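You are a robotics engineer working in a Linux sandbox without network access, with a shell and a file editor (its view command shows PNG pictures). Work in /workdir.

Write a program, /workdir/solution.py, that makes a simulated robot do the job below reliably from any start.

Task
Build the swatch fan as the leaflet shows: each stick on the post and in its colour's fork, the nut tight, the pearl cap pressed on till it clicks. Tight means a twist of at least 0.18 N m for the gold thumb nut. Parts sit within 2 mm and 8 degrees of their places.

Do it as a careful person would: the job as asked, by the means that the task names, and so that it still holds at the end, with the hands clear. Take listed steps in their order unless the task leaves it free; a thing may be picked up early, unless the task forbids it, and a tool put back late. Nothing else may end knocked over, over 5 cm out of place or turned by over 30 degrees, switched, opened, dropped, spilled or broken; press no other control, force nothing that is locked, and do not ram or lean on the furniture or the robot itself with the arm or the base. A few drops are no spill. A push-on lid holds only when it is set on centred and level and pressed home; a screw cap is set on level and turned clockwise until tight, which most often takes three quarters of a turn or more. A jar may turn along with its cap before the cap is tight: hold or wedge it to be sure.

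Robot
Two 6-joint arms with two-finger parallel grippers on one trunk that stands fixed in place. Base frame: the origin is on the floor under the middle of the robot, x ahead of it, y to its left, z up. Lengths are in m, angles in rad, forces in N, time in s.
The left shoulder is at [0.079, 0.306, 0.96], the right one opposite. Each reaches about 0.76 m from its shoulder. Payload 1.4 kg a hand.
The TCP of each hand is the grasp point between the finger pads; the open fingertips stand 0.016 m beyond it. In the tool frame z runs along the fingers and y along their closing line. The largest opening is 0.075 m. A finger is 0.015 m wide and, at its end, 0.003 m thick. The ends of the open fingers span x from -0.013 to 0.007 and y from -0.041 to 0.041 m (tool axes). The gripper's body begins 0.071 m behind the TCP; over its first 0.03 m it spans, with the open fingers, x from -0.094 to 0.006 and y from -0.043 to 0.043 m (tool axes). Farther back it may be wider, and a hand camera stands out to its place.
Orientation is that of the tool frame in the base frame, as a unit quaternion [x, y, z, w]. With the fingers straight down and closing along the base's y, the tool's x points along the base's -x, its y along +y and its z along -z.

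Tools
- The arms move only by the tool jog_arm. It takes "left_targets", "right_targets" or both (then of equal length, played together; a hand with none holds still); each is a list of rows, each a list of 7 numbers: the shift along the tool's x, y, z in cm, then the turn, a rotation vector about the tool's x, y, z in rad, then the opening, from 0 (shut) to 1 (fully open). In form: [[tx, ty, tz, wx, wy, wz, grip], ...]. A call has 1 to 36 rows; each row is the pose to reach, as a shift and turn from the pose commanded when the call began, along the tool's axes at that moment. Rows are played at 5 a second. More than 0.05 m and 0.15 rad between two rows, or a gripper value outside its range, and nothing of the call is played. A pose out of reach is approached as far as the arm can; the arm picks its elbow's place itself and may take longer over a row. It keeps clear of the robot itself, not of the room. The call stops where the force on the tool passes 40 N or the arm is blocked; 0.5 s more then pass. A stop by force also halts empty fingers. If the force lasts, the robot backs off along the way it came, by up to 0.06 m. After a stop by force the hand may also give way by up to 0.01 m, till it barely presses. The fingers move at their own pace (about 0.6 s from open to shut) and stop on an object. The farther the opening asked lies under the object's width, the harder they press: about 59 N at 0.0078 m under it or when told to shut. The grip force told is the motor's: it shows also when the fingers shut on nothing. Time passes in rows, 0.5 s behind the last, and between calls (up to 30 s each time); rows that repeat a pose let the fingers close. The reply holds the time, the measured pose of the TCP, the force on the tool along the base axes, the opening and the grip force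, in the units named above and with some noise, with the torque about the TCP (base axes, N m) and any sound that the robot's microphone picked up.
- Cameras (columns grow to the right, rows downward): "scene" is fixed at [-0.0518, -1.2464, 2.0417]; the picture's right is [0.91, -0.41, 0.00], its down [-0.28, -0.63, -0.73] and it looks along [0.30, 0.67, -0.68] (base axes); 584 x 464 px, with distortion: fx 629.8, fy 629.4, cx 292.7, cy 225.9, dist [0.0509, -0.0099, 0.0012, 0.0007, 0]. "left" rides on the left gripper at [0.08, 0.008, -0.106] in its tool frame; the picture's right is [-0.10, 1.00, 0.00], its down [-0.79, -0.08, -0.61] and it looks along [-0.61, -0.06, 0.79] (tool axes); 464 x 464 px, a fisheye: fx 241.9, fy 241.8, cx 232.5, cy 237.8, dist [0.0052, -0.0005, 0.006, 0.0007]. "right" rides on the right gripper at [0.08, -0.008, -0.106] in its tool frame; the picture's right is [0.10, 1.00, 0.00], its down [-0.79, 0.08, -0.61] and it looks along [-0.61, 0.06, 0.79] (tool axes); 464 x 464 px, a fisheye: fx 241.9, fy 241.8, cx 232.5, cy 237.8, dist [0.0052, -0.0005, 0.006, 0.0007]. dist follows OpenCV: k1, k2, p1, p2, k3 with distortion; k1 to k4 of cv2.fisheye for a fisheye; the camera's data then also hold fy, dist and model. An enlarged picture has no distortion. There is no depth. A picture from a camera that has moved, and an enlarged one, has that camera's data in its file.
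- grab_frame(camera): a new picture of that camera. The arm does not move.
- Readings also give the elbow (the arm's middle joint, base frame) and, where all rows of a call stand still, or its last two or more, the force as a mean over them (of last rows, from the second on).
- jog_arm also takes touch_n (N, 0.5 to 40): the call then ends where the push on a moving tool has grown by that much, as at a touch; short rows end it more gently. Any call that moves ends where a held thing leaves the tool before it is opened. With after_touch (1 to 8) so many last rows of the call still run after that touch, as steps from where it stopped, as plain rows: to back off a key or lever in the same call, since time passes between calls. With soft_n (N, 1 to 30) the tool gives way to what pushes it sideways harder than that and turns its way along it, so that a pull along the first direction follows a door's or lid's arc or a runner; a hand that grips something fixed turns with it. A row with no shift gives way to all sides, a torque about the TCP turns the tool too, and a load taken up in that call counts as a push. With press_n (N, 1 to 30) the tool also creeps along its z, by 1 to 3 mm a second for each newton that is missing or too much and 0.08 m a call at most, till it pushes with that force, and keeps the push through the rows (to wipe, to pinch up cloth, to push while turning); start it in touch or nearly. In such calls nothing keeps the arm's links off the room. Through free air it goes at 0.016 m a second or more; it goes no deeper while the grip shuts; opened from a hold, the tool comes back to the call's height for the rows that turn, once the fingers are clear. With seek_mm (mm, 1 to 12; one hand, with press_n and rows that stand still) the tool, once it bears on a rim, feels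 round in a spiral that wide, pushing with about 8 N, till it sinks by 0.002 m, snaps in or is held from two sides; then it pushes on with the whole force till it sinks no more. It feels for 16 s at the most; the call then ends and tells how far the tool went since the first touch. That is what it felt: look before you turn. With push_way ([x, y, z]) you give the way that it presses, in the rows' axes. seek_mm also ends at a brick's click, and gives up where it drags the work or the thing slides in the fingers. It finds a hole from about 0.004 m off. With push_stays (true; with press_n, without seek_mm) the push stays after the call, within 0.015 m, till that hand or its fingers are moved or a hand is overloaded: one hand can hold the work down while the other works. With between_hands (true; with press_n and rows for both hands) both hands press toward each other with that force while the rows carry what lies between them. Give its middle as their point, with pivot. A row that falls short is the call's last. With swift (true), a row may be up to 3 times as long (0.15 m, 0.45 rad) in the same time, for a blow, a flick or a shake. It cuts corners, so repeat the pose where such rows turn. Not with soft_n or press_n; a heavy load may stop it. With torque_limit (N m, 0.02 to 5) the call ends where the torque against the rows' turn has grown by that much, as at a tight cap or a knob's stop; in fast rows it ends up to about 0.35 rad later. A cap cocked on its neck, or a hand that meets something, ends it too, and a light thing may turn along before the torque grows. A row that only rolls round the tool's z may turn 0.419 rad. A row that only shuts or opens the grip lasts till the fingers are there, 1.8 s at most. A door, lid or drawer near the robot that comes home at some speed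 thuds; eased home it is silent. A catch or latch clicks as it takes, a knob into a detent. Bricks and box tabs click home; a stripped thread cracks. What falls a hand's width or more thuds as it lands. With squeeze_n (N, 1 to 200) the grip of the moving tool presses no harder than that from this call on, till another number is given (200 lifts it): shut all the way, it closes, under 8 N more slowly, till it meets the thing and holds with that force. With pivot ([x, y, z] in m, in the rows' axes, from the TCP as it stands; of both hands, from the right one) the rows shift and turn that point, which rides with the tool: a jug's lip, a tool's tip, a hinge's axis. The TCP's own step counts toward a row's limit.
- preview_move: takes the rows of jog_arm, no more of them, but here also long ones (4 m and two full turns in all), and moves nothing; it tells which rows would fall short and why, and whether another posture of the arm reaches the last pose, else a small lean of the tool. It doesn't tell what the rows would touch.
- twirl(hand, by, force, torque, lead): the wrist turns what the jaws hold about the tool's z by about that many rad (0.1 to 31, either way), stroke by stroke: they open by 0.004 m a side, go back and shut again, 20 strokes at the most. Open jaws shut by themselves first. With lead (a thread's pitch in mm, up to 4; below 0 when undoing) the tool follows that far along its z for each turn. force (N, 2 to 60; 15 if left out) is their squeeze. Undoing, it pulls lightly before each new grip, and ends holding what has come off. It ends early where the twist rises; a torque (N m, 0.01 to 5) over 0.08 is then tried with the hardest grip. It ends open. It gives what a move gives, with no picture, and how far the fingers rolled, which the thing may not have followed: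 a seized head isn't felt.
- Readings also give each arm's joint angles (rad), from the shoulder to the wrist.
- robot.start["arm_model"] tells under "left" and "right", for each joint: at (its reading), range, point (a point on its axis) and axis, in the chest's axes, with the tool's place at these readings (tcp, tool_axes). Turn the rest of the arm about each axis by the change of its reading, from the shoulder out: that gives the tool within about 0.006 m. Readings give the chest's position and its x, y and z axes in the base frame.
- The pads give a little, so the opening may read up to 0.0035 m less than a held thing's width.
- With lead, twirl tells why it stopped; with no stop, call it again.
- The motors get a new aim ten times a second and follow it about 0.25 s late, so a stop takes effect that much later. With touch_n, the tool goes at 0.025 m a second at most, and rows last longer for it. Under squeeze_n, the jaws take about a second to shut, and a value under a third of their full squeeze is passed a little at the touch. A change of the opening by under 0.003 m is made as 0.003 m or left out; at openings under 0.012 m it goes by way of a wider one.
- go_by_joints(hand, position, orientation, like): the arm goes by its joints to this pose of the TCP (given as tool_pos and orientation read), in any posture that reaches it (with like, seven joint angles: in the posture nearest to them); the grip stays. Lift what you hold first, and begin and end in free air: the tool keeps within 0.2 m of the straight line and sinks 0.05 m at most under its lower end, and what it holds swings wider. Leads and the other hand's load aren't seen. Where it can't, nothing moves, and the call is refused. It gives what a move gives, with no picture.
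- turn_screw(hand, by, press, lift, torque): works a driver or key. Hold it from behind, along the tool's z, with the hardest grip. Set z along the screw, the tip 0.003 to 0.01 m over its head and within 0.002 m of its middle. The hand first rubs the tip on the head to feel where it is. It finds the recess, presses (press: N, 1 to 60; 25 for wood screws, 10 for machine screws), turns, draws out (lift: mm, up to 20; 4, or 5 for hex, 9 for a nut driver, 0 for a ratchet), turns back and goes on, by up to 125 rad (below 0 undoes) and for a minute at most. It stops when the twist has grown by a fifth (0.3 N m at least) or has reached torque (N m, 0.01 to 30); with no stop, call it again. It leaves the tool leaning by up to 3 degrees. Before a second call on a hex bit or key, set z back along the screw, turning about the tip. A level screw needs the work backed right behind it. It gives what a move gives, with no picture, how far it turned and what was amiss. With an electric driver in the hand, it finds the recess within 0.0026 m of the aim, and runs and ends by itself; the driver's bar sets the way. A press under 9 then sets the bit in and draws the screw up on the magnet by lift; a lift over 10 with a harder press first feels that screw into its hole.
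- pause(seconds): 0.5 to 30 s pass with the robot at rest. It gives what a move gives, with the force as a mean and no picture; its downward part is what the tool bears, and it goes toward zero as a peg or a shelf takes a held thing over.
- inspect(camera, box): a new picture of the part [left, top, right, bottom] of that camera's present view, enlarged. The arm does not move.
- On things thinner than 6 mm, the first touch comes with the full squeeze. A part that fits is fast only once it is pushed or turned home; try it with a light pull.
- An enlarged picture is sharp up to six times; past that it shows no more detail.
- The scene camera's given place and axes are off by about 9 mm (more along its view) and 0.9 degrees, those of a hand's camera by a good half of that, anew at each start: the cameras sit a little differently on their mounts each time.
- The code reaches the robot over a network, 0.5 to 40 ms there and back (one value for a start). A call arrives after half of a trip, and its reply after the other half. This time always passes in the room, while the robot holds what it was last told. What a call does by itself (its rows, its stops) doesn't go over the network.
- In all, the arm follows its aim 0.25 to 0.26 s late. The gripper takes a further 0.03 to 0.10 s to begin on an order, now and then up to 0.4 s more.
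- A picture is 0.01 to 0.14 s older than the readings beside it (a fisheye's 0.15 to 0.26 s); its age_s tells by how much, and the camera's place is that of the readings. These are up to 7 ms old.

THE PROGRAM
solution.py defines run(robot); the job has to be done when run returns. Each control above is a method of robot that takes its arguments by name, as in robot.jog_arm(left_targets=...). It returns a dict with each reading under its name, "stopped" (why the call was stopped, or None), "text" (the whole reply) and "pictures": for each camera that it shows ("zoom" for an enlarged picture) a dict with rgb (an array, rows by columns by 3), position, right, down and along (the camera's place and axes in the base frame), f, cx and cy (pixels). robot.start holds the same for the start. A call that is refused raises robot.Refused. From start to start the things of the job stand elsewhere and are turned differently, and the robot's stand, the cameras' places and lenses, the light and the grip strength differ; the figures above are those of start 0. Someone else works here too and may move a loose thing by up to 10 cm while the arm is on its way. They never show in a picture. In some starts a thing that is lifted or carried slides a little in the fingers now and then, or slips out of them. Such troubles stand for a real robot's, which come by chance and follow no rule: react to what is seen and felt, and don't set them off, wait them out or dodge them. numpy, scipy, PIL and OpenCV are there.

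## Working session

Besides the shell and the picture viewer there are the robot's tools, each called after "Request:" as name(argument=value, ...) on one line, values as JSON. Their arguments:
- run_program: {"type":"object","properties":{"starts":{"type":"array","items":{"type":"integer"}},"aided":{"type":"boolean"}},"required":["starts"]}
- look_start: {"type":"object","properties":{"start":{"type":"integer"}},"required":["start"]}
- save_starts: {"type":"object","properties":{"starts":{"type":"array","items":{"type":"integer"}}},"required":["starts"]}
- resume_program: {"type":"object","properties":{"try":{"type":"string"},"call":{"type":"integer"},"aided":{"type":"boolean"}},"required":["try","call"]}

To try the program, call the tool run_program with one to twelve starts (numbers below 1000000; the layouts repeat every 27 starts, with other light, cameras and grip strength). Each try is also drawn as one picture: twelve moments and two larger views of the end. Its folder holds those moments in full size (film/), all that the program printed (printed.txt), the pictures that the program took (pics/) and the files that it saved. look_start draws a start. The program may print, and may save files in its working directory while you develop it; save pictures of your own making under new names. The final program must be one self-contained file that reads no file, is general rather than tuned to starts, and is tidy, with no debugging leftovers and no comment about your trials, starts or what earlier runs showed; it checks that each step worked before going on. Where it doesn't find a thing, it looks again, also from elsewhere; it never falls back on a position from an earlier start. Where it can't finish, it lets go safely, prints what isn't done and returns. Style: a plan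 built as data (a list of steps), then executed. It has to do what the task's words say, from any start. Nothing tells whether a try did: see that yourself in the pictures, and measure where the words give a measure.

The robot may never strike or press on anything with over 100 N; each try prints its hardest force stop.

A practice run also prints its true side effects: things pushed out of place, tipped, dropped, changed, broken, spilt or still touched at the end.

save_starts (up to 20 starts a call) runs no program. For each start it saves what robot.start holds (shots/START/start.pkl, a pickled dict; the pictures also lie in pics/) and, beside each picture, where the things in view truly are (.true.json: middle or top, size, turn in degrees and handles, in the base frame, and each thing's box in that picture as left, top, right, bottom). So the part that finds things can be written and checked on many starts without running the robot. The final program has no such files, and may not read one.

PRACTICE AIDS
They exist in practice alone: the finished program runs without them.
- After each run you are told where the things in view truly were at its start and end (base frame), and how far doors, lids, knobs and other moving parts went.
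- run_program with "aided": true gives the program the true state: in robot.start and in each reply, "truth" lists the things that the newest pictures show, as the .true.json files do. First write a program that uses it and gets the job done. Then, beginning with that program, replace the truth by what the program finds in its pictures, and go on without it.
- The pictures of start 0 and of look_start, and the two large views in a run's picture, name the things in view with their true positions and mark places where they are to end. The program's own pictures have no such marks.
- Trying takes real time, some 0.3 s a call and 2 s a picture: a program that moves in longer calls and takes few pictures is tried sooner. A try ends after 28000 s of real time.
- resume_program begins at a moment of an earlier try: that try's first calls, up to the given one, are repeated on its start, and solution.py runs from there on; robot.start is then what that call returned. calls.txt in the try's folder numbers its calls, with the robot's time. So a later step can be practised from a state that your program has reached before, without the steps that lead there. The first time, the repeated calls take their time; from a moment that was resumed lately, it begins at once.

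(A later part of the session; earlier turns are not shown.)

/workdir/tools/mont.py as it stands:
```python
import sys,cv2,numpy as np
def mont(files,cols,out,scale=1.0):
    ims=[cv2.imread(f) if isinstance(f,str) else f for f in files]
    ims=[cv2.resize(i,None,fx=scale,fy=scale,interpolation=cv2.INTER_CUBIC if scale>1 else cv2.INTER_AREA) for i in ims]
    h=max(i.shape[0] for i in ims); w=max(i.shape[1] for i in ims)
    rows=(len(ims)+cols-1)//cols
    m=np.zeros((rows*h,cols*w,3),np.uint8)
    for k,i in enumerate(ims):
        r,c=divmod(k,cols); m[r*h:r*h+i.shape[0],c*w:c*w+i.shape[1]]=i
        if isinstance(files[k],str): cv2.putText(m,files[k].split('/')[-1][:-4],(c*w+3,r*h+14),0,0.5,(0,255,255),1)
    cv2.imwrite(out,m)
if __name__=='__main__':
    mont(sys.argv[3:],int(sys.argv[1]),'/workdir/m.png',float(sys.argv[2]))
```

View /workdir/m.png

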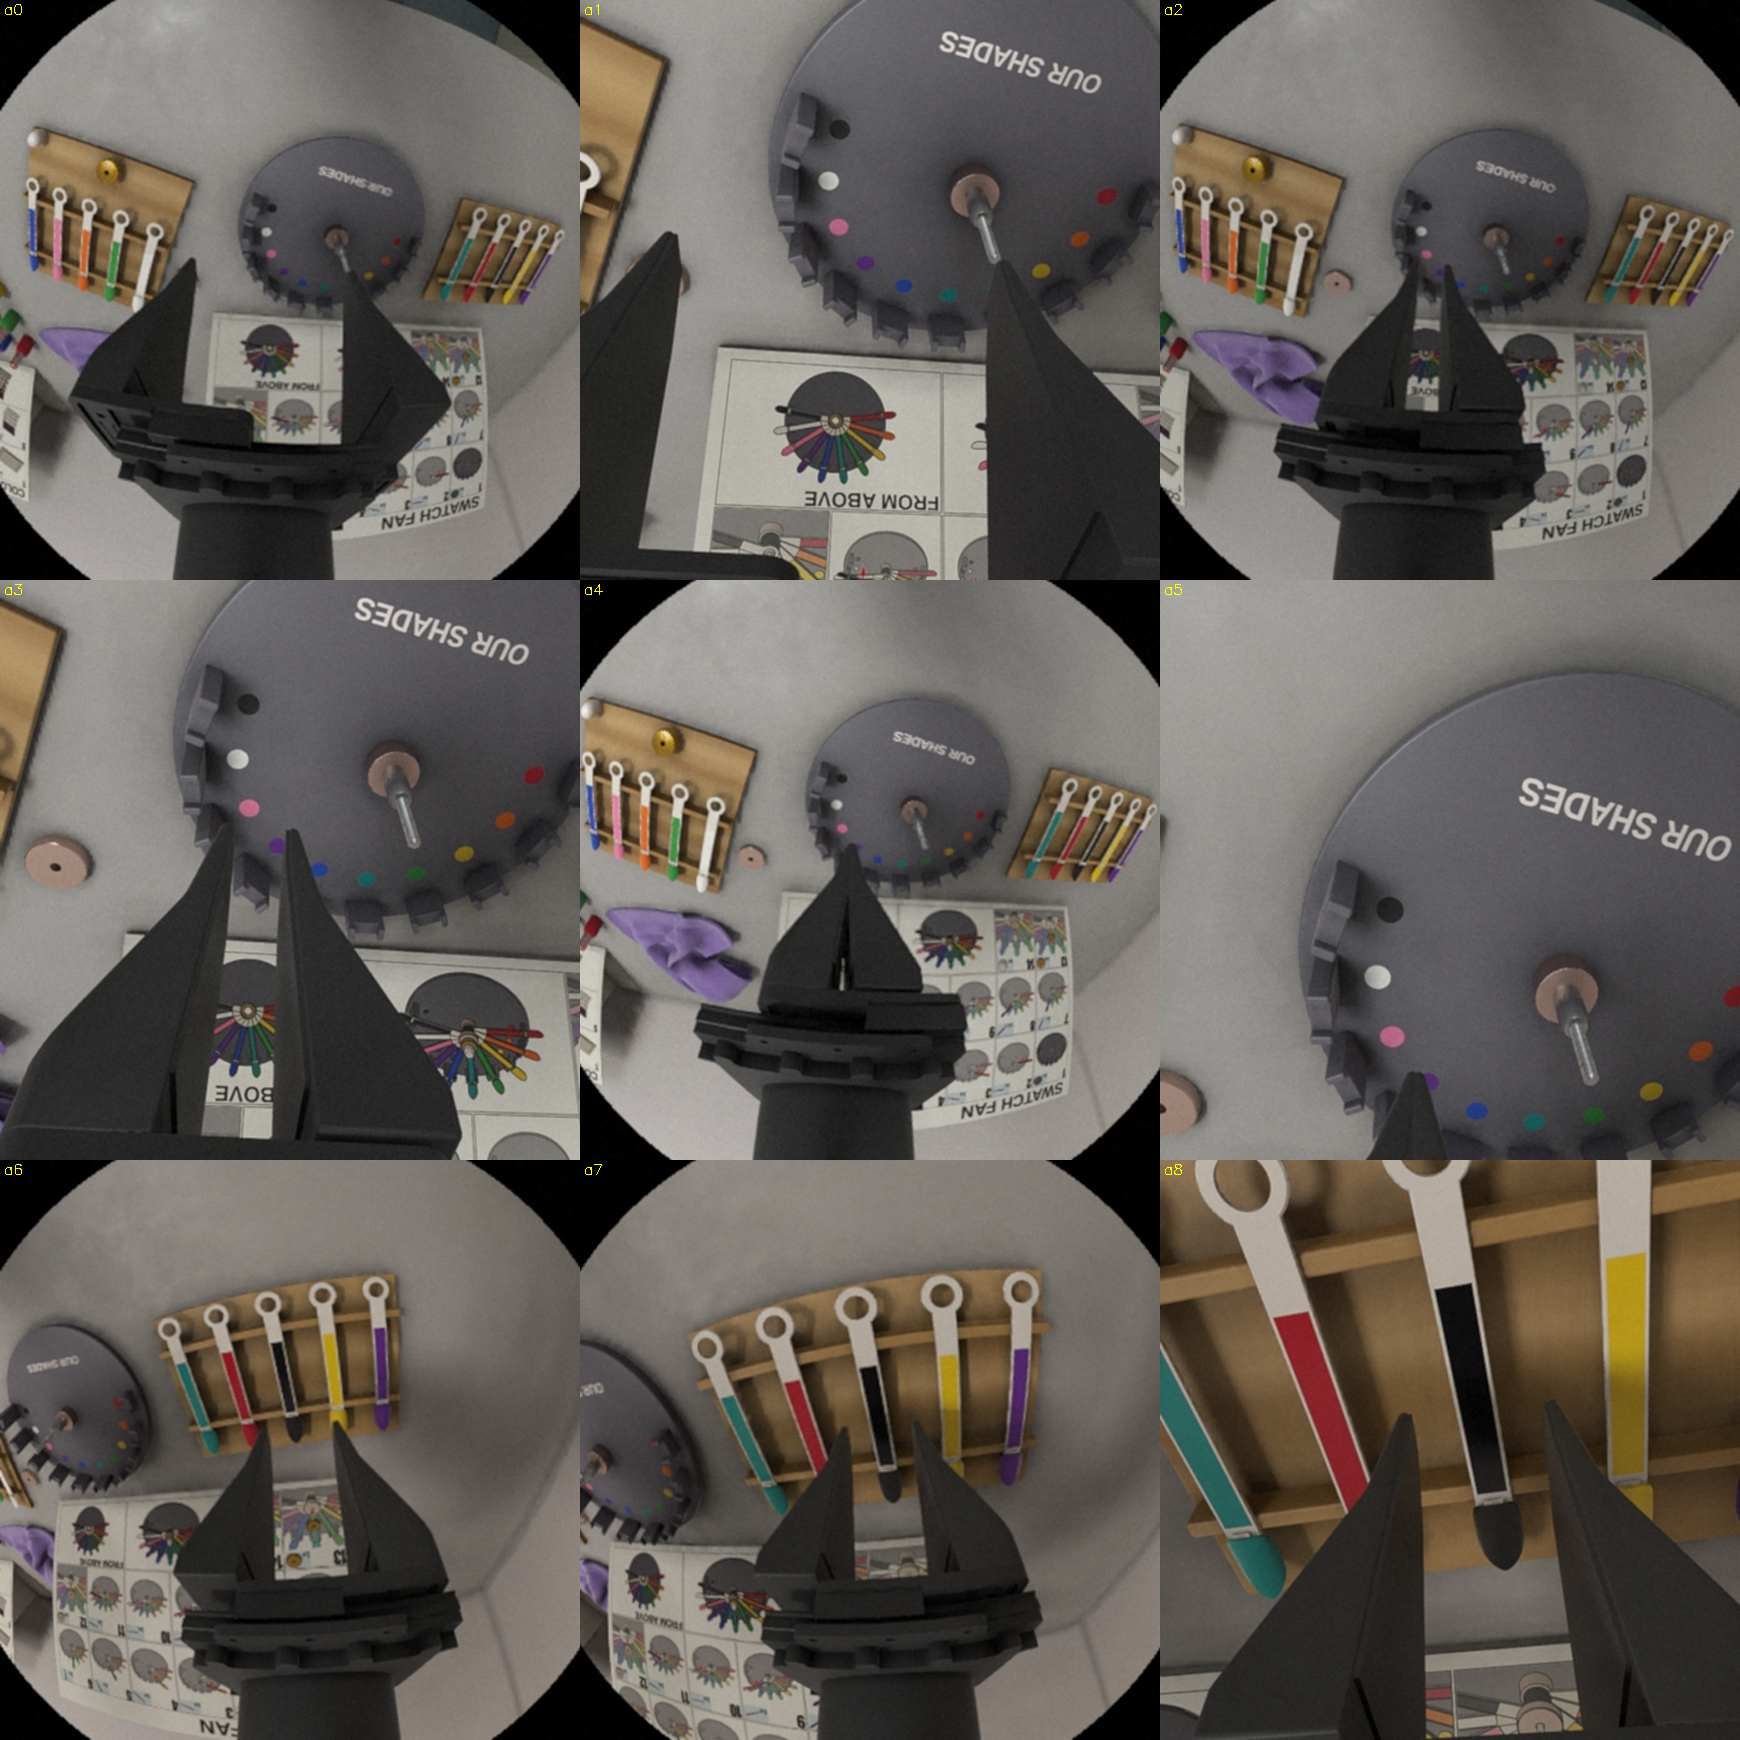

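```bash
cd /workdir; mkdir -p dev; cat > dev/kin.py <<'EOF'
import numpy as np
from scipy.spatial.transform import Rotation as Rot
def rv(v): 
    import cv2
    return cv2.Rodrigues(np.asarray(v,float))[0]
def T(R,p):
    M=np.eye(4); M[:3,:3]=R; M[:3,3]=p; return M
def down(yaw,pitch=0.,roll=0.):
    return rv([0,0,yaw])@rv([roll,0,0])@rv([0,-pitch,0])@np.diag([-1.,1,-1])
class Kin:
    def __init__(s,start,hand):
        m=start['arm_model'][hand]; k=[0,1,3,4,5,6]; s.k=k
        s.at=np.array(m['at'])[k]; s.range=np.array(m['range'])[k]
        c=np.array(start['chest position']); A=np.array(start['chest axes']).T
        s.pt=np.array(m['point'])[k]@A.T+c; s.ax=np.array(m['axis'])[k]@A.T
        s.ax/=np.linalg.norm(s.ax,axis=1)[:,None]
        u,_,v=np.linalg.svd(A@np.array(m['tool_axes']).T)
        s.T0=T(u@v,A@np.array(m['tcp'])+c)
    def fk(s,q):
        M=np.eye(4); ax=[];pt=[]
        for i in range(6):
            ax.append(M[:3,:3]@s.ax[i]); pt.append(M[:3,:3]@s.pt[i]+M[:3,3])
            R=rv(s.ax[i]*(q[i]-s.at[i])); M=M@T(R,s.pt[i]-R@s.pt[i])
        M=M@s.T0; ax=np.array(ax); pt=np.array(pt)
        return M,np.vstack([np.cross(ax,M[:3,3]-pt).T,ax.T])
    def ik(s,G,q=None):
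        q=s.at.copy() if q is None else np.array(q)
        for it in range(60):
            M,J=s.fk(q)
            e=np.r_[G[:3,3]-M[:3,3],Rot.from_matrix(G[:3,:3]@M[:3,:3].T).as_rotvec()]
            if np.abs(e).max()<1e-5: return q
            d=J.T@np.linalg.solve(J@J.T+1e-4*np.eye(6),e)
            q=q+d*min(1,0.4/np.abs(d).max()); q[2]=max(q[2],0.26)
        return None
EOF
cat > /tmp/t.py <<'EOF'
import sys,pickle; sys.path.insert(0,'/workdir/dev')
from kin import *
np.set_printoptions(precision=3,suppress=True,linewidth=200)
s=pickle.load(open('/workdir/shots/1/start.pkl','rb'))
K={h:Kin(s,h) for h in('left','right')}
M,_=K['left'].fk([0.175, 1.257, 0.583, 1.319, 1.571, 0.175]); print(M)
M,_=K['right'].fk([0.405, 0.88, 0.73, 1.393, 1.562, 0.405]); print(M)
k=K['left']
for z in (0.76,0.80,0.85,0.90):
  for pitch in (0,10,20,30):
    out=[]
    for yaw in (0,45,90,110):
        best=None
        for r in np.arange(0.3,0.8,0.005):
            q=k.ik(T(down(np.radians(yaw),np.radians(pitch)),[0.06+r,0.3,z]))
            if q is not None and (q>k.range[:,0]+.05).all() and (q<k.range[:,1]-.05).all() and q[2]>0.55: best=(round(r,3),q[3].round(2))
        out.append(best)
    print(z,pitch,[(float(o[0]),float(o[1])) if o else None for o in out])
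EOF
python3 /tmp/t.py
```

```text
[[-1.    -0.    -0.017  0.527]
 [-0.     1.     0.003  0.21 ]
 [ 0.017  0.003 -1.     0.795]
 [ 0.     0.     0.     1.   ]]
[[-0.992 -0.004  0.123  0.479]
 [ 0.003  0.998  0.063 -0.1  ]
 [-0.123  0.063 -0.99   0.935]
 [ 0.     0.     0.     1.   ]]
0.76 0 [(0.48, 1.2), (0.495, 1.23), (0.525, 1.23), (0.54, 1.23)]
0.76 10 [(0.525, 1.07), (0.525, 1.11), (0.525, 1.22), (0.525, 1.28)]
0.76 20 [(0.565, 0.86), (0.555, 0.98), (0.525, 1.25), (0.51, 1.36)]
0.76 30 [(0.61, 0.69), (0.585, 0.86), (0.52, 1.27), None]
0.8 0 [(0.475, 1.28), (0.49, 1.31), (0.52, 1.31), (0.535, 1.31)]
0.8 10 [(0.52, 1.15), (0.52, 1.19), (0.52, 1.3), (0.52, 1.36)]
0.8 20 [(0.56, 0.94), (0.55, 1.06), (0.52, 1.33), (0.505, 1.44)]
0.8 30 [(0.605, 0.76), (0.58, 0.93), (0.515, 1.35), None]
0.85 0 [(0.465, 1.39), (0.48, 1.42), (0.51, 1.42), (0.525, 1.41)]
0.85 10 [(0.51, 1.26), (0.51, 1.3), (0.51, 1.42), (0.51, 1.47)]
0.85 20 [(0.55, 1.04), (0.54, 1.17), (0.51, 1.44), (0.485, 1.47)]
0.85 30 [(0.595, 0.86), (0.57, 1.03), (0.505, 1.45), None]
0.9 0 [(0.445, 1.46), (0.46, 1.49), (0.49, 1.48), (0.505, 1.48)]
0.9 10 [(0.49, 1.33), (0.49, 1.37), (0.485, 1.45), (0.48, 1.48)]
0.9 20 [(0.535, 1.16), (0.52, 1.24), (0.485, 1.48), (0.45, 1.48)]
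0.9 30 [(0.58, 0.96), (0.555, 1.14), (0.475, 1.46), None]
```

```bash
cd /workdir; cat > dev/exp_lib.py <<'EOF'
import cv2,time,pickle
np.set_printoptions(precision=4,suppress=True,linewidth=200)
LOG=[]
def logv(R): return Rot.from_matrix(R).as_rotvec()
class Arm:
    def __init__(s,robot,h):
        s.robot=robot; s.h=h; s.kin=Kin(robot.start,h); s.r=robot.start; s.cmd=s.pose(); s.g=1.0
    def pose(s):
        return T(Rot.from_quat(s.r[s.h+'_orientation']).as_matrix(),s.r[s.h+'_tool_pos'])
    def q(s): return np.array(s.r[s.h+'_joint angles'])[s.kin.k]
    def play(s,poses,g=None,**kw):
        if g is not None: s.g=g
        for a in range(0,len(poses),36):
            ci=np.linalg.inv(s.cmd); rows=[]
            for P in poses[a:a+36]:
                D=ci@P; rows.append([float(v) for v in np.r_[D[:3,3]*100,logv(D[:3,:3]),s.g]])
            s.r=s.robot.jog_arm(**{s.h+'_targets':rows},**kw); s.cmd=P
            M=s.pose()
            print(s.h,'t',s.r['time'],'p',M[:3,3],'err',np.round((M[:3,3]-P[:3,3])*1000,1),np.round(np.degrees(logv(M[:3,:3]@P[:3,:3].T)),2),'F',s.r[s.h+'_ft_force'],'w',s.r[s.h+'_gripper_width'],s.r[s.h+'_finger_force'],s.r['stopped'] or '', [l for l in s.r['text'].split('\n') if not l.startswith(('left_','right_','chest','time:'))] or '')
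            LOG.append(('jog',s.h,P,s.r))
            if s.r['stopped']: s.cmd=M; break
    def move(s,G,g=None,step=0.03,hold=0,astep=0.12,**kw):
        d=G[:3,3]-s.cmd[:3,3]; w=logv(G[:3,:3]@s.cmd[:3,:3].T)
        n=max(1,int(np.ceil(max(np.linalg.norm(d)/step,np.linalg.norm(w)/astep))))
        s.play([T(rv(w*k/n)@s.cmd[:3,:3],s.cmd[:3,3]+d*k/n) for k in range(1,n+1)]+[G]*hold,g,**kw)
    def jmove(s,G,g=None,hold=0):
        q0=s.kin.ik(s.cmd,s.q()); q1=s.kin.ik(G)
        assert q1 is not None and (q1>s.kin.range[:,0]).all() and (q1<s.kin.range[:,1]).all(),(G,q1)
        for n in range(1,200):
            P=[s.kin.fk(q0+(q1-q0)*k/n)[0] for k in range(n+1)]
            if all(np.linalg.norm(a[:3,3]-b[:3,3])<0.04 and np.linalg.norm(logv(a[:3,:3]@b[:3,:3].T))<0.13 for a,b in zip(P,P[1:])): break
        s.play(P[1:-1]+[G]*(1+hold),g)
    def pic(s,name,box=None,cam=None):
        cam=cam or s.h
        r=s.robot.inspect(camera=cam,box=box) if box else s.robot.grab_frame(camera=cam)
        p=r['pictures']['zoom' if box else cam]
        cv2.imwrite(name+'.png',p['rgb'][:,:,::-1]); LOG.append(('pic',s.h,name,p,s.r,r.get('truth'),box))
        return p
    def pause(s,t):
        s.r=s.robot.pause(seconds=t); M=s.pose(); LOG.append(('pause',s.h,s.cmd,s.r))
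        print('  pause',np.round((M[:3,3]-s.cmd[:3,3])*1000,1),s.r[s.h+'_ft_force'])
def rad(a): return np.radians(a)
def truth(robot):
    return {t['name']:t for t in robot.start['truth']}
def run(robot):
    try: exp(robot)
    finally: pickle.dump(LOG,open('log.pkl','wb'))
EOF
cat > dev/e2.py <<'EOF'
def exp(robot):
    R=Arm(robot,'right'); L=Arm(robot,'left'); tr=truth(robot)
    c=np.array(tr['swatch fan stand']['centre']); c[2]=0
    a=np.arctan2(c[1]+0.3,c[0]-0.06)
    u=np.array([np.cos(a),np.sin(a),0])
    R.jmove(T(down(a,rad(20)),c-0.03*u+[0,0,0.88]),g=0.6); R.pause(1)
    R.pic('b0'); R.pic('b1',[110,80,350,320])
    R.move(T(down(a,rad(20)),c-0.0*u+[0,0,0.80])); R.pause(0.5)
    R.pic('b2'); R.pic('b3',[110,80,350,320])
    R.move(T(down(a,rad(20)),c+[0,0,0.772]),step=0.01); R.pause(0.5)
    R.pic('b4',[150,130,310,290]); R.pic('b5',[270,150,380,245],cam='scene')
    R.move(R.cmd,g=0,hold=2); R.pause(1)
    R.pic('b6',[150,130,310,290])
    G=R.cmd.copy(); G[2,3]+=0.03
    R.move(G,step=0.005); R.pause(1)
    R.pic('b7'); R.pic('b8',[270,150,380,245],cam='scene')
    G=T(down(a-rad(60),rad(20)),c+[-0.10,0.02,0.80])
    R.move(G,step=0.01,astep=0.06); R.pause(1)
    R.pic('b9')
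    G=G.copy(); G[2,3]=0.77
    R.move(G,step=0.005); R.pause(1)
    R.move(G,g=0.6,hold=2)
    G=G.copy(); G[2,3]=0.86
    R.move(G); R.pic('c0')
    # fine positioning
    rng=np.random.default_rng(0)
    G=T(down(rad(0)),[0.42,-0.02,0.85]); R.move(G); R.pause(0.5)
    for k in range(24):
        G2=G.copy(); G2[:3,3]+=rng.normal(size=3)*0.002
        R.move(G2,hold=k%3*2); 
        if k%4==0: R.pause(1)
EOF
cat dev/kin.py dev/exp_lib.py dev/e2.py > solution.py
```

```text
(no output)
```

Request:
run_program(starts=[1], aided=true)

```text
start 1: the program ran to its end; ended at 69 s after 59 calls; force stops 0; side effects: none; picture: runs/007_start1/film.png
truly, at the start (base frame, m): swatch fan stand middle [0.538, -0.029, 0.778], turned -98.0 degrees; red swatch stick middle [0.534, 0.17, 0.762], turned -88.0 degrees; orange swatch stick middle [0.571, -0.312, 0.762], turned -111.0 degrees; yellow swatch stick middle [0.531, 0.25, 0.762], turned -88.0 degrees; green swatch stick middle [0.585, -0.275, 0.762], turned -111.0 degrees; teal swatch stick middle [0.536, 0.13, 0.762], turned -88.0 degrees; blue swatch stick middle [0.543, -0.387, 0.762], turned -111.0 degrees; purple swatch stick middle [0.529, 0.29, 0.762], turned -88.0 degrees; pink swatch stick middle [0.557, -0.349, 0.762], turned -111.0 degrees; white swatch stick middle [0.599, -0.237, 0.762], turned -111.0 degrees; black swatch stick middle [0.533, 0.21, 0.762], turned -88.0 degrees; hub cover middle [0.62, -0.193, 0.744], turned 75.0 degrees; gold thumb nut middle [0.48, -0.264, 0.754], turned 14.0 degrees; pearl cap middle [0.438, -0.352, 0.757], turned 173.0 degrees; stick board middle [0.541, 0.21, 0.75], turned -88.0 degrees; black powder jar middle [0.596, -0.54, 0.761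], turned -90.0 degrees
truly, at the end (base frame, m): swatch fan stand middle [0.449, -0.033, 0.778], turned -157.0 degrees; red swatch stick middle [0.534, 0.17, 0.762], turned -88.0 degrees; orange swatch stick middle [0.571, -0.312, 0.762], turned -111.0 degrees; yellow swatch stick middle [0.531, 0.25, 0.762], turned -88.0 degrees; green swatch stick middle [0.585, -0.275, 0.762], turned -111.0 degrees; teal swatch stick middle [0.536, 0.13, 0.762], turned -88.0 degrees; blue swatch stick middle [0.543, -0.387, 0.762], turned -111.0 degrees; purple swatch stick middle [0.529, 0.29, 0.762], turned -88.0 degrees; pink swatch stick middle [0.557, -0.349, 0.762], turned -111.0 degrees; white swatch stick middle [0.599, -0.237, 0.762], turned -111.0 degrees; black swatch stick middle [0.533, 0.21, 0.762], turned -88.0 degrees; hub cover middle [0.62, -0.193, 0.744], turned 75.0 degrees; gold thumb nut middle [0.48, -0.264, 0.754], turned 14.0 degrees; pearl cap middle [0.438, -0.352, 0.757], turned 173.0 degrees; stick board middle [0.541, 0.21, 0.75], turned -88.0 degrees; nut and stick board middle [0.555, -0.306, 0.75], turned -111.0 degrees
p [ 0.4214 -0.0192  0.8524] err [0.3 0.4 1.7] [ 0.11 -0.34  0.  ] F [-0.1, -0.5, 0.2] w 0.0454 0.1  ["right joints allow a turn about the tool's z of: [1.396, -2.793]"]
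right t 51.5 p [ 0.4177 -0.0218  0.8479] err [-1.  -1.5 -3.7] [-0.46  0.57  0.  ] F [2.0, 0.7, 0.1] w 0.0454 0.0  ["right joints allow a turn about the tool's z of: [1.396, -2.793]"]
  pause [-1.4 -1.4 -3.8] [-0.2, 0.7, 0.3]
right t 54.2 p [ 0.4233 -0.0209  0.8553] err [0.3 1.6 2.3] [ 0.23 -0.34  0.  ] F [-1.3, -0.7, -0.6] w 0.0454 0.1  ["right joints allow a turn about the tool's z of: [1.396, -2.793]"]
right t 55.8 p [ 0.4241 -0.0189  0.8535] err [ 1.4 -0.5  3. ] [ 0.23 -0.34  0.  ] F [-1.2, -1.7, -0.4] w 0.0454 0.0  ["right joints allow a turn about the tool's z of: [1.396, -2.793]"]
right t 56.5 p [ 0.4219 -0.018   0.8537] err [ 2.5 -0.9 -0.2] [ 0.   -0.11  0.  ] F [0.2, 0.8, 0.8] w 0.0454 0.1  ["right joints allow a turn about the tool's z of: [1.396, -2.793]"]
right t 57.6 p [ 0.4259 -0.0168  0.8548] err [2.3 0.6 4.1] [ 0.34 -0.46 -0.11] F [-0.9, -1.2, 0.4] w 0.0454 0.0  ["right joints allow a turn about the tool's z of: [1.396, -2.793]"]
  pause [2.3 0.6 4. ] [-1.3, -1.8, -0.7]
right t 60.7 p [ 0.4154 -0.0229  0.8477] err [-2.2 -2.9 -3.6] [-0.8   1.15 -0.11] F [1.2, 0.4, -0.3] w 0.0454 0.1  ["right joints allow a turn about the tool's z of: [1.396, -2.793]"]
right t 61.5 p [ 0.4161 -0.0218  0.8476] err [-1.3 -2.6 -3.3] [-0.57  0.8   0.  ] F [1.6, 0.7, -0.8] w 0.0454 0.1  ["right joints allow a turn about the tool's z of: [1.396, -2.793]"]
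right t 62.6 p [ 0.4191 -0.0236  0.8485] err [-2.3 -1.2 -0.2] [-0.46  0.46 -0.11] F [-0.6, 0.0, -0.8] w 0.0454 0.0  ["right joints allow a turn about the tool's z of: [1.396, -2.793]"]
right t 64.2 p [ 0.4194 -0.0231  0.8499] err [ 0.3 -0.8 -3.6] [-0.46  0.46  0.  ] F [1.3, -0.3, 0.2] w 0.0454 0.1  ["right joints allow a turn about the tool's z of: [1.396, -2.793]"]
  pause [ 0.3 -0.8 -3.6] [1.4, 0.5, 0.1]
right t 66.5 p [ 0.4205 -0.0202  0.8512] err [ 1.5 -0.9  1.7] [ 0.   -0.11  0.  ] F [0.0, 0.0, 0.5] w 0.0454 0.1  ["right joints allow a turn about the tool's z of: [1.396, -2.793]"]
right t 67.6 p [ 0.4253 -0.0175  0.8536] err [ 2.1 -0.1  2.3] [ 0.23 -0.46  0.  ] F [-0.6, -0.8, -0.9] w 0.0454 0.1  ["right joints allow a turn about the tool's z of: [1.396, -2.793]"]
right t 69.2 p [ 0.414  -0.0226  0.8469] err [-1.6 -2.7 -4.5] [-0.8   1.15  0.  ] F [0.5, 0.4, -0.2] w 0.0454 0.1  ["right joints allow a turn about the tool's z of: [1.396, -2.793]"]
```

```bash
cd /workdir; cat runs/007_start1/printed.txt | sed 's/\["right joints allow.*//' | cut -c1-220; python3 tools/mont.py 4 1 runs/007_start1/[bc]?.png
```

```text
right t 4.6 p [ 0.5125 -0.0431  0.884 ] err [0.6 0.7 4. ] [-0.   -0.27  0.22] F [4.5, 3.0, -0.1] w 0.045 0.1  
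  pause [-0.3 -0.8  1.3] [0.5, 0.4, -0.2]
right t 7.5 p [ 0.5374 -0.0295  0.803 ] err [-0.6 -0.5  3. ] [-0.   -0.27  0.22] F [-2.8, -1.6, -0.3] w 0.045 0.0  
  pause [-0.6 -0.6  3.3] [-2.0, -0.2, 0.0]
right t 9.8 p [ 0.5394 -0.0284  0.7853] err [ 1.4  0.6 13.3] [ 0.2  -0.57  0.22] F [0.2, 0.5, 5.0] w 0.045 0.0  
  pause [ 1.3  0.5 13.2] [0.1, 0.5, 4.7]
right t 12.5 p [ 0.5343 -0.021   0.7868] err [-3.7  8.  14.8] [ 0.9  -0.07  1.  ] F [-1.1, 0.9, 3.5] w 0.0106 55.0  
  pause [-3.7  8.  14.8] [-2.1, 0.3, 3.6]
right t 16.1 p [ 0.5321 -0.0242  0.7902] err [ -5.9   4.8 -11.8] [0.1  0.79 1.48] F [-2.3, -0.2, -5.8] w 0.0106 54.8  
  pause [ -5.9   4.8 -12. ] [-3.0, -0.3, -4.9]
right t 21.9 p [ 0.4429 -0.0106  0.7909] err [ 4.9 -1.6 -9.1] [ 0.66 -0.06 -1.38] F [-0.8, -1.8, -1.8] w 0.0108 55.2  
  pause [ 4.9 -1.6 -9.2] [0.3, -1.8, -3.7]
right t 25.4 p [ 0.442  -0.0106  0.7852] err [ 4.  -1.6 15.2] [ 0.63 -0.17 -1.38] F [-3.7, -3.1, 5.8] w 0.0114 54.6  
  pause [ 3.9 -1.6 15.2] [-1.8, -3.6, 5.3]
right t 28.3 p [ 0.4411 -0.0099  0.7831] err [ 3.1 -0.9 13.1] [ 0.44 -0.69 -0.43] F [-1.0, -0.3, 0.6] w 0.0454 0.2  
right t 29.5 p [ 0.4376 -0.0091  0.8572] err [-0.4 -0.1 -2.8] [-0.16 -0.01 -0.07] F [-0.2, -1.3, -0.7] w 0.0454 0.1  
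right t 31.3 p [ 0.4219 -0.0188  0.8521] err [1.9 1.2 2.1] [ 0.46 -0.69 -0.23] F [-0.4, 0.0, 0.5] w 0.0454 0.1  
  pause [1.7 1.1 1.9] [-0.4, 0.7, -0.1]
right t 33.1 p [ 0.4214 -0.0195  0.8533] err [1.1 0.8 2. ] [ 0.34 -0.57 -0.23] F [-1.2, -0.5, -0.1] w 0.0454 0.1  
  pause [1.2 0.9 2. ] [-0.7, -0.6, 0.7]
right t 35.8 p [ 0.4208 -0.0203  0.8522] err [0.6 0.8 1.5] [ 0.23 -0.46 -0.34] F [0.2, 0.3, 0.3] w 0.0454 0.1  
right t 37.3 p [ 0.4238 -0.0175  0.8505] err [1.2 0.6 1.9] [ 0.34 -0.57 -0.23] F [-0.4, -1.2, -0.3] w 0.0454 0.1  
right t 38.1 p [ 0.4157 -0.0221  0.8455] err [-1.8 -0.9 -4.6] [-0.34  0.46 -0.11] F [3.0, 3.1, 0.3] w 0.0454 0.0  
right t 39.2 p [ 0.4138 -0.0224  0.8453] err [-1.5 -2.  -2.2] [-0.46  0.57 -0.11] F [0.2, 1.3, 0.5] w 0.0454 0.0  
  pause [-1.5 -2.  -2.1] [-0.3, -1.0, -0.4]
right t 42.3 p [ 0.4193 -0.0204  0.8522] err [0.8 0.7 2.8] [ 0.23 -0.34 -0.11] F [-1.4, -0.5, -1.4] w 0.0454 0.0  
right t 43.1 p [ 0.4212 -0.0178  0.8519] err [0.4 0.1 2.2] [ 0.11 -0.34  0.  ] F [-4.1, -3.3, -0.6] w 0.0454 0.1  
right t 44.2 p [ 0.4228 -0.0196  0.8527] err [0.1 1.7 2. ] [ 0.11 -0.34 -0.11] F [-0.5, 0.1, 0.0] w 0.0454 0.1  
right t 45.8 p [ 0.4226 -0.019   0.8514] err [0.8 0.8 2.9] [ 0.11 -0.34  0.  ] F [0.0, 0.2, 1.0] w 0.0454 0.0  
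  pause [0.8 0.8 2.9] [-0.3, -0.9, 0.5]
right t 48.0 p [ 0.4167 -0.0224  0.8461] err [-1.5 -1.5 -4.3] [-0.69  0.92  0.  ] F [1.6, 1.4, -0.3] w 0.0454 0.0  
right t 49.2 p [ 0.4168 -0.022   0.8455] err [-1.2 -1.6 -4.2] [-0.69  0.8   0.11] F [1.1, 0.3, 0.3] w 0.0454 0.1  
right t 50.8 p [ 0.4214 -0.0192  0.8524] err [0.3 0.4 1.7] [ 0.11 -0.34  0.  ] F [-0.1, -0.5, 0.2] w 0.0454 0.1  
right t 51.5 p [ 0.4177 -0.0218  0.8479] err [-1.  -1.5 -3.7] [-0.46  0.57  0.  ] F [2.0, 0.7, 0.1] w 0.0454 0.0  
  pause [-1.4 -1.4 -3.8] [-0.2, 0.7, 0.3]
right t 54.2 p [ 0.4233 -0.0209  0.8553] err [0.3 1.6 2.3] [ 0.23 -0.34  0.  ] F [-1.3, -0.7, -0.6] w 0.0454 0.1  
right t 55.8 p [ 0.4241 -0.0189  0.8535] err [ 1.4 -0.5  3. ] [ 0.23 -0.34  0.  ] F [-1.2, -1.7, -0.4] w 0.0454 0.0  
right t 56.5 p [ 0.4219 -0.018   0.8537] err [ 2.5 -0.9 -0.2] [ 0.   -0.11  0.  ] F [0.2, 0.8, 0.8] w 0.0454 0.1  
right t 57.6 p [ 0.4259 -0.0168  0.8548] err [2.3 0.6 4.1] [ 0.34 -0.46 -0.11] F [-0.9, -1.2, 0.4] w 0.0454 0.0  
  pause [2.3 0.6 4. ] [-1.3, -1.8, -0.7]
right t 60.7 p [ 0.4154 -0.0229  0.8477] err [-2.2 -2.9 -3.6] [-0.8   1.15 -0.11] F [1.2, 0.4, -0.3] w 0.0454 0.1  
right t 61.5 p [ 0.4161 -0.0218  0.8476] err [-1.3 -2.6 -3.3] [-0.57  0.8   0.  ] F [1.6, 0.7, -0.8] w 0.0454 0.1  
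right t 62.6 p [ 0.4191 -0.0236  0.8485] err [-2.3 -1.2 -0.2] [-0.46  0.46 -0.11] F [-0.6, 0.0, -0.8] w 0.0454 0.0  
right t 64.2 p [ 0.4194 -0.0231  0.8499] err [ 0.3 -0.8 -3.6] [-0.46  0.46  0.  ] F [1.3, -0.3, 0.2] w 0.0454 0.1  
  pause [ 0.3 -0.8 -3.6] [1.4, 0.5, 0.1]
right t 66.5 p [ 0.4205 -0.0202  0.8512] err [ 1.5 -0.9  1.7] [ 0.   -0.11  0.  ] F [0.0, 0.0, 0.5] w 0.0454 0.1  
right t 67.6 p [ 0.4253 -0.0175  0.8536] err [ 2.1 -0.1  2.3] [ 0.23 -0.46  0.  ] F [-0.6, -0.8, -0.9] w 0.0454 0.1  
right t 69.2 p [ 0.414  -0.0226  0.8469] err [-1.6 -2.7 -4.5] [-0.8   1.15  0.  ] F [0.5, 0.4, -0.2] w 0.0454 0.1  
```

View /workdir/m.png

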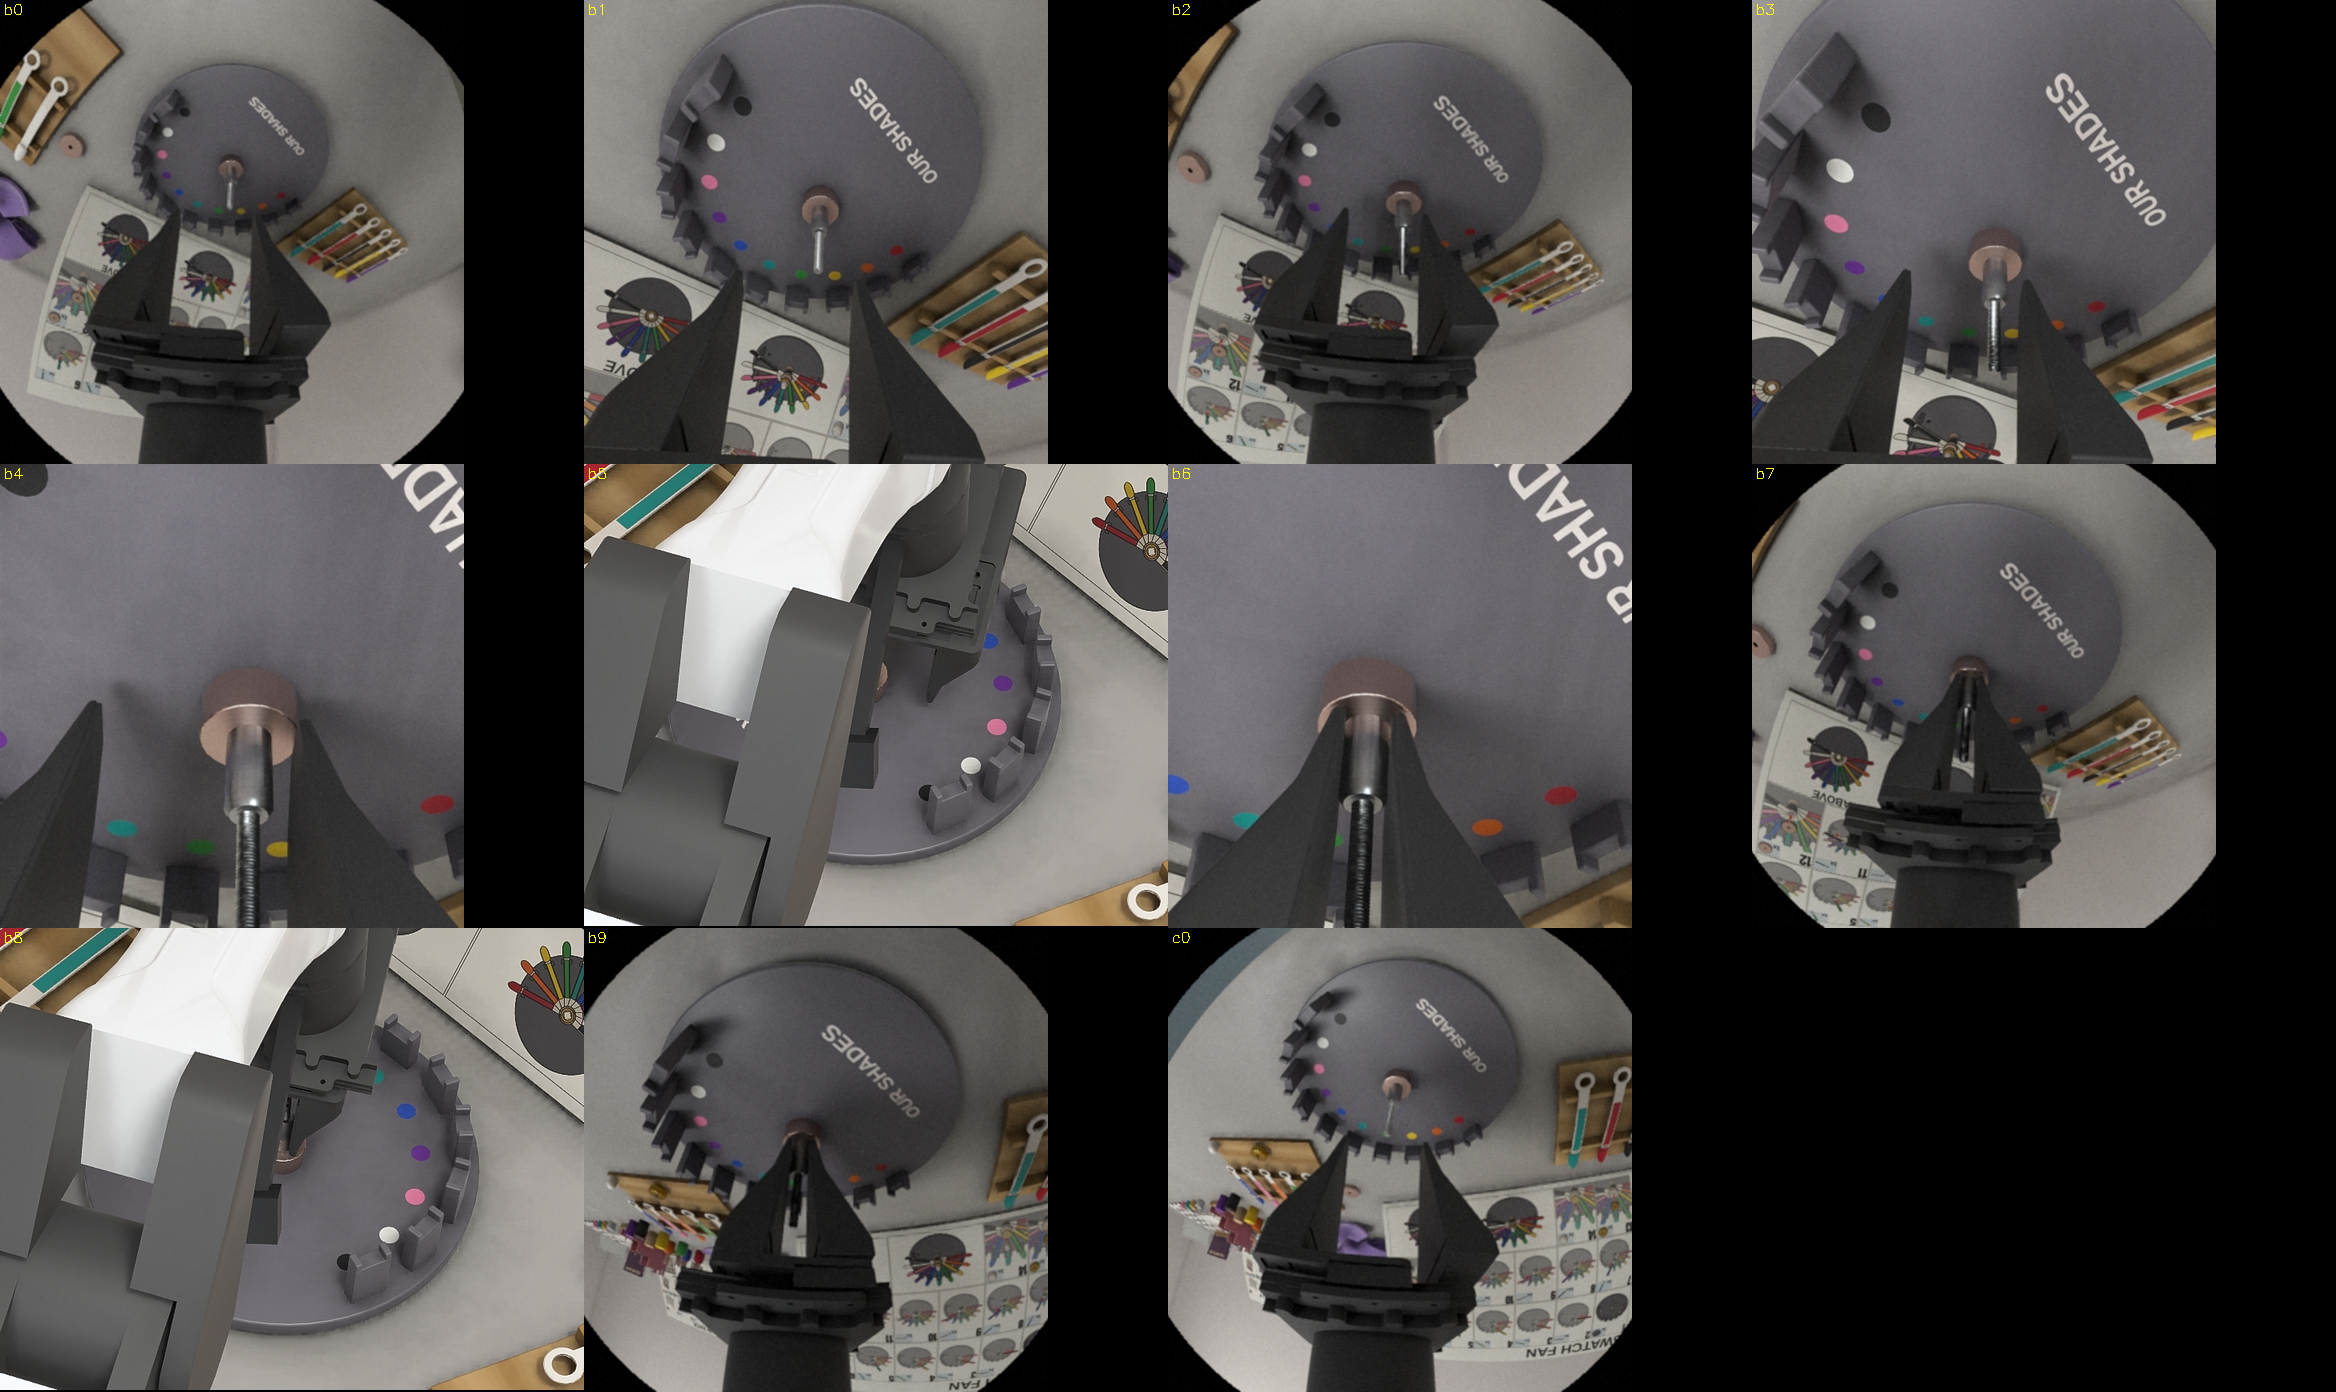

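```bash
cd /workdir; cat > /tmp/t.py <<'EOF'
import sys,pickle; sys.path.insert(0,'/workdir/dev')
from kin import *
np.set_printoptions(precision=1,suppress=True,linewidth=200)
s=pickle.load(open('/workdir/shots/1/start.pkl','rb'))
k=Kin(s,'right')
L=pickle.load(open('runs/007_start1/log.pkl','rb'))
qp=k.at
for e in L:
    if e[0] in('jog',):
        qc=k.ik(e[2]); q=np.array(e[3]['right_joint angles'])[k.k]
        M=k.fk(q)[0]
        print('dq',(qc-qp)*1000,'err',(q-qc)*1000, 'fk-read',(M[:3,3]-e[3]['right_tool_pos'])*1000)
        qp=qc
EOF
python3 /tmp/t.py; cat runs/007_start1/calls.txt | head -20
```

```text
dq [1287.4  830.7 -786.5 -393.1   -8.   773.5] err [  2.6  -0.7 -14.8  10.    2.2  -2.6] fk-read [0.  0.7 0.3]
dq [   0.   229.7 -115.8 -114.     0.     0. ] err [ -0.4 -13.4  17.   -7.    0.2  -2.6] fk-read [ 0.1 -0.2 -0.5]
dq [ -0.   31.8  50.  -81.9  -0.   -0. ] err [  1.6 -21.3 -10.   20.9   2.2  -2.6] fk-read [-0.1  0.6  0. ]
dq [0. 0. 0. 0. 0. 0.] err [ 11.6 -25.3 -10.   26.9 -15.8  -1.6] fk-read [0.1 0.2 0.4]
dq [  0.  -33.6 -54.6  88.2   0.    0. ] err [  9.6  10.3  26.5 -26.3 -11.8  -9.6] fk-read [ 0.2 -0.2 -0.3]
dq [ 170.9 -243.1  455.7   11.3  326.9 1197.4] err [-11.3  19.4   1.8 -25.6  -7.7  12.9] fk-read [-0.2  0.3  0. ]
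dq [  0.   48.6  36.3 -84.9   0.    0. ] err [ -9.3 -23.2 -18.5  38.2  -5.7  17.9] fk-read [-0.5  0.2 -0.7]
dq [-0.  0. -0.  0.  0. -0.] err [ -4.3 -27.2  -4.5  19.2   3.3   3.9] fk-read [0.  0.1 0.2]
dq [  -0.  -114.2 -162.7  276.9   -0.    -0. ] err [ 1.7  3.   6.2 -6.6  3.3  3.9] fk-read [ 0.   0.1 -0.1]
dq [ -80.6  166.6 -246.5  205.  -326.7 -591.4] err [  0.3 -11.6  11.7 -16.6   0.1   3.3] fk-read [-0.1  0.3 -0.1]
dq [-0.7 -0.1 -4.8  5.  -0.  -0.7] err [  1.   -9.5   9.5 -10.6   2.1   4. ] fk-read [-0.3  0.1 -0.4]
dq [-1.3 -2.9  7.6 -4.7 -0.  -1.3] err [ 0.3 -6.6  5.9 -5.9  2.1  5.3] fk-read [ 0.  -0.4 -0.1]
dq [  2.2  24.1 -36.8  12.7   0.    2.2] err [  0.1 -11.7  10.7 -11.6   2.1   3.2] fk-read [0.1 0.1 0.5]
dq [  0.7 -38.2  65.7 -27.5   0.    0.7] err [ 0.4  7.5  7.  -2.1  2.1  2.5] fk-read [ 0.1 -0.4 -0.3]
dq [  3.8  -6.2  21.9 -15.6   0.    3.8] err [-1.4  6.7  0.2  6.5  2.1  0.6] fk-read [ 0.2 -0.2 -0.5]
dq [ -4.8  12.4 -30.5  18.1  -0.   -4.8] err [ 1.4 -7.7  1.7 -2.6  2.1  3.4] fk-read [-0.1  0.3 -0. ]
dq [  2.6  22.9 -44.3  21.5   0.    2.6] err [ 0.8 -5.5  2.   1.   2.1  0.8] fk-read [-0.5 -0.2 -0.2]
dq [-7.9 -2.7  1.2  1.4 -0.  -7.9] err [ 3.7 -2.8 -1.3 -0.5  2.1  3.7] fk-read [-0.3 -0.1 -0.6]
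dq [ 3.6  1.4  6.1 -7.5  0.   3.6] err [ 2.1 -3.2 -9.3  7.   2.1  2.1] fk-read [-0.3  0.3  0.7]
dq [  2.4 -23.3  36.  -12.7   0.    2.4] err [ -0.3  17.1 -13.4  13.7   2.1  -0.3] fk-read [0.3 0.1 0.3]
dq [ 1.   1.2  0.8 -2.   0.   1. ] err [ -0.4  17.9 -12.2  14.7   2.1  -1.3] fk-read [-0.5 -0.3 -0.5]
dq [ -2.2  18.4 -38.6  20.2  -0.   -2.2] err [ 0.8 -4.5 -0.6 -0.5  2.1  0.8] fk-read [0.3 0.1 0.3]
dq [  1.6 -15.1  24.9  -9.8   0.    1.6] err [-0.8 12.6 -5.5  7.3  2.1 -0.8] fk-read [-0.  -0.1 -0.4]
dq [ -8.7  13.7 -31.5  17.8  -0.   -8.7] err [ 1.9 -3.1 -4.   0.5  2.1  4. ] fk-read [ 0.3 -0.4 -0.1]
dq [  7.2  14.2 -16.8   2.6   0.    7.2] err [-1.2 -5.3 -3.2  1.   2.1 -1.2] fk-read [0.1 0.3 0. ]
dq [  6.1 -13.7  12.3   1.4   0.    6.1] err [ -4.3   8.4 -15.5   4.6   2.1  -4.3] fk-read [ 0.4 -0.   0. ]
dq [ -5.4  22.7 -30.    7.3  -0.   -5.4] err [ 0.1 -3.3 -9.5  3.3  2.1  1.1] fk-read [-0.5  0.3 -0.5]
dq [  2.6 -41.5  75.6 -34.1   0.    2.6] err [ -2.5  15.2 -10.1  17.3   2.1  -1.5] fk-read [ 0.4 -0.2 -0.2]
dq [ 1.5  2.2 -2.3  0.1  0.   1.5] err [-3.  13.  -7.8 14.2  2.1 -3. ] fk-read [ 0.  -0.5 -0.2]
dq [-9.9 10.  -9.9 -0.  -0.  -9.9] err [-0.1  1.1  0.1 10.2  2.1  1.9] fk-read [ 0.4 -0.5  0. ]
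dq [  2.7 -13.4   5.9   7.5   0.    2.7] err [ -0.8  14.4 -10.7   6.8   2.1  -0.8] fk-read [-0.2 -0.1 -0.2]
dq [ 5.2 11.5 -5.6 -5.9  0.   5.2] err [ -2.    2.9 -12.1   7.6   2.1  -1.9] fk-read [ 0.   0.3 -0.2]
dq [ -1.5  28.7 -61.1  32.3  -0.   -1.5] err [-2.5 -2.8 -5.  -0.7  0.1 -2.4] fk-read [-0.   0.1 -0. ]
dq [  4.6 -48.5  90.5 -42.    0.    4.6] err [ -2.   19.7 -13.5  18.3   0.1  -2. ] fk-read [-0.3  0.1 -0.4]
1 4.6 s jog_arm
2 6.2 s pause
3 6.2 s grab_frame
4 6.3 s inspect
5 7.5 s jog_arm
6 8.5 s pause
7 8.5 s grab_frame
8 8.6 s inspect
9 9.8 s jog_arm
10 10.8 s pause
11 10.8 s inspect
12 10.9 s inspect
13 12.5 s jog_arm
14 14.0 s pause
15 14.1 s inspect
16 16.1 s jog_arm
17 17.6 s pause
18 17.6 s grab_frame
19 17.7 s inspect
20 21.9 s jog_arm
```

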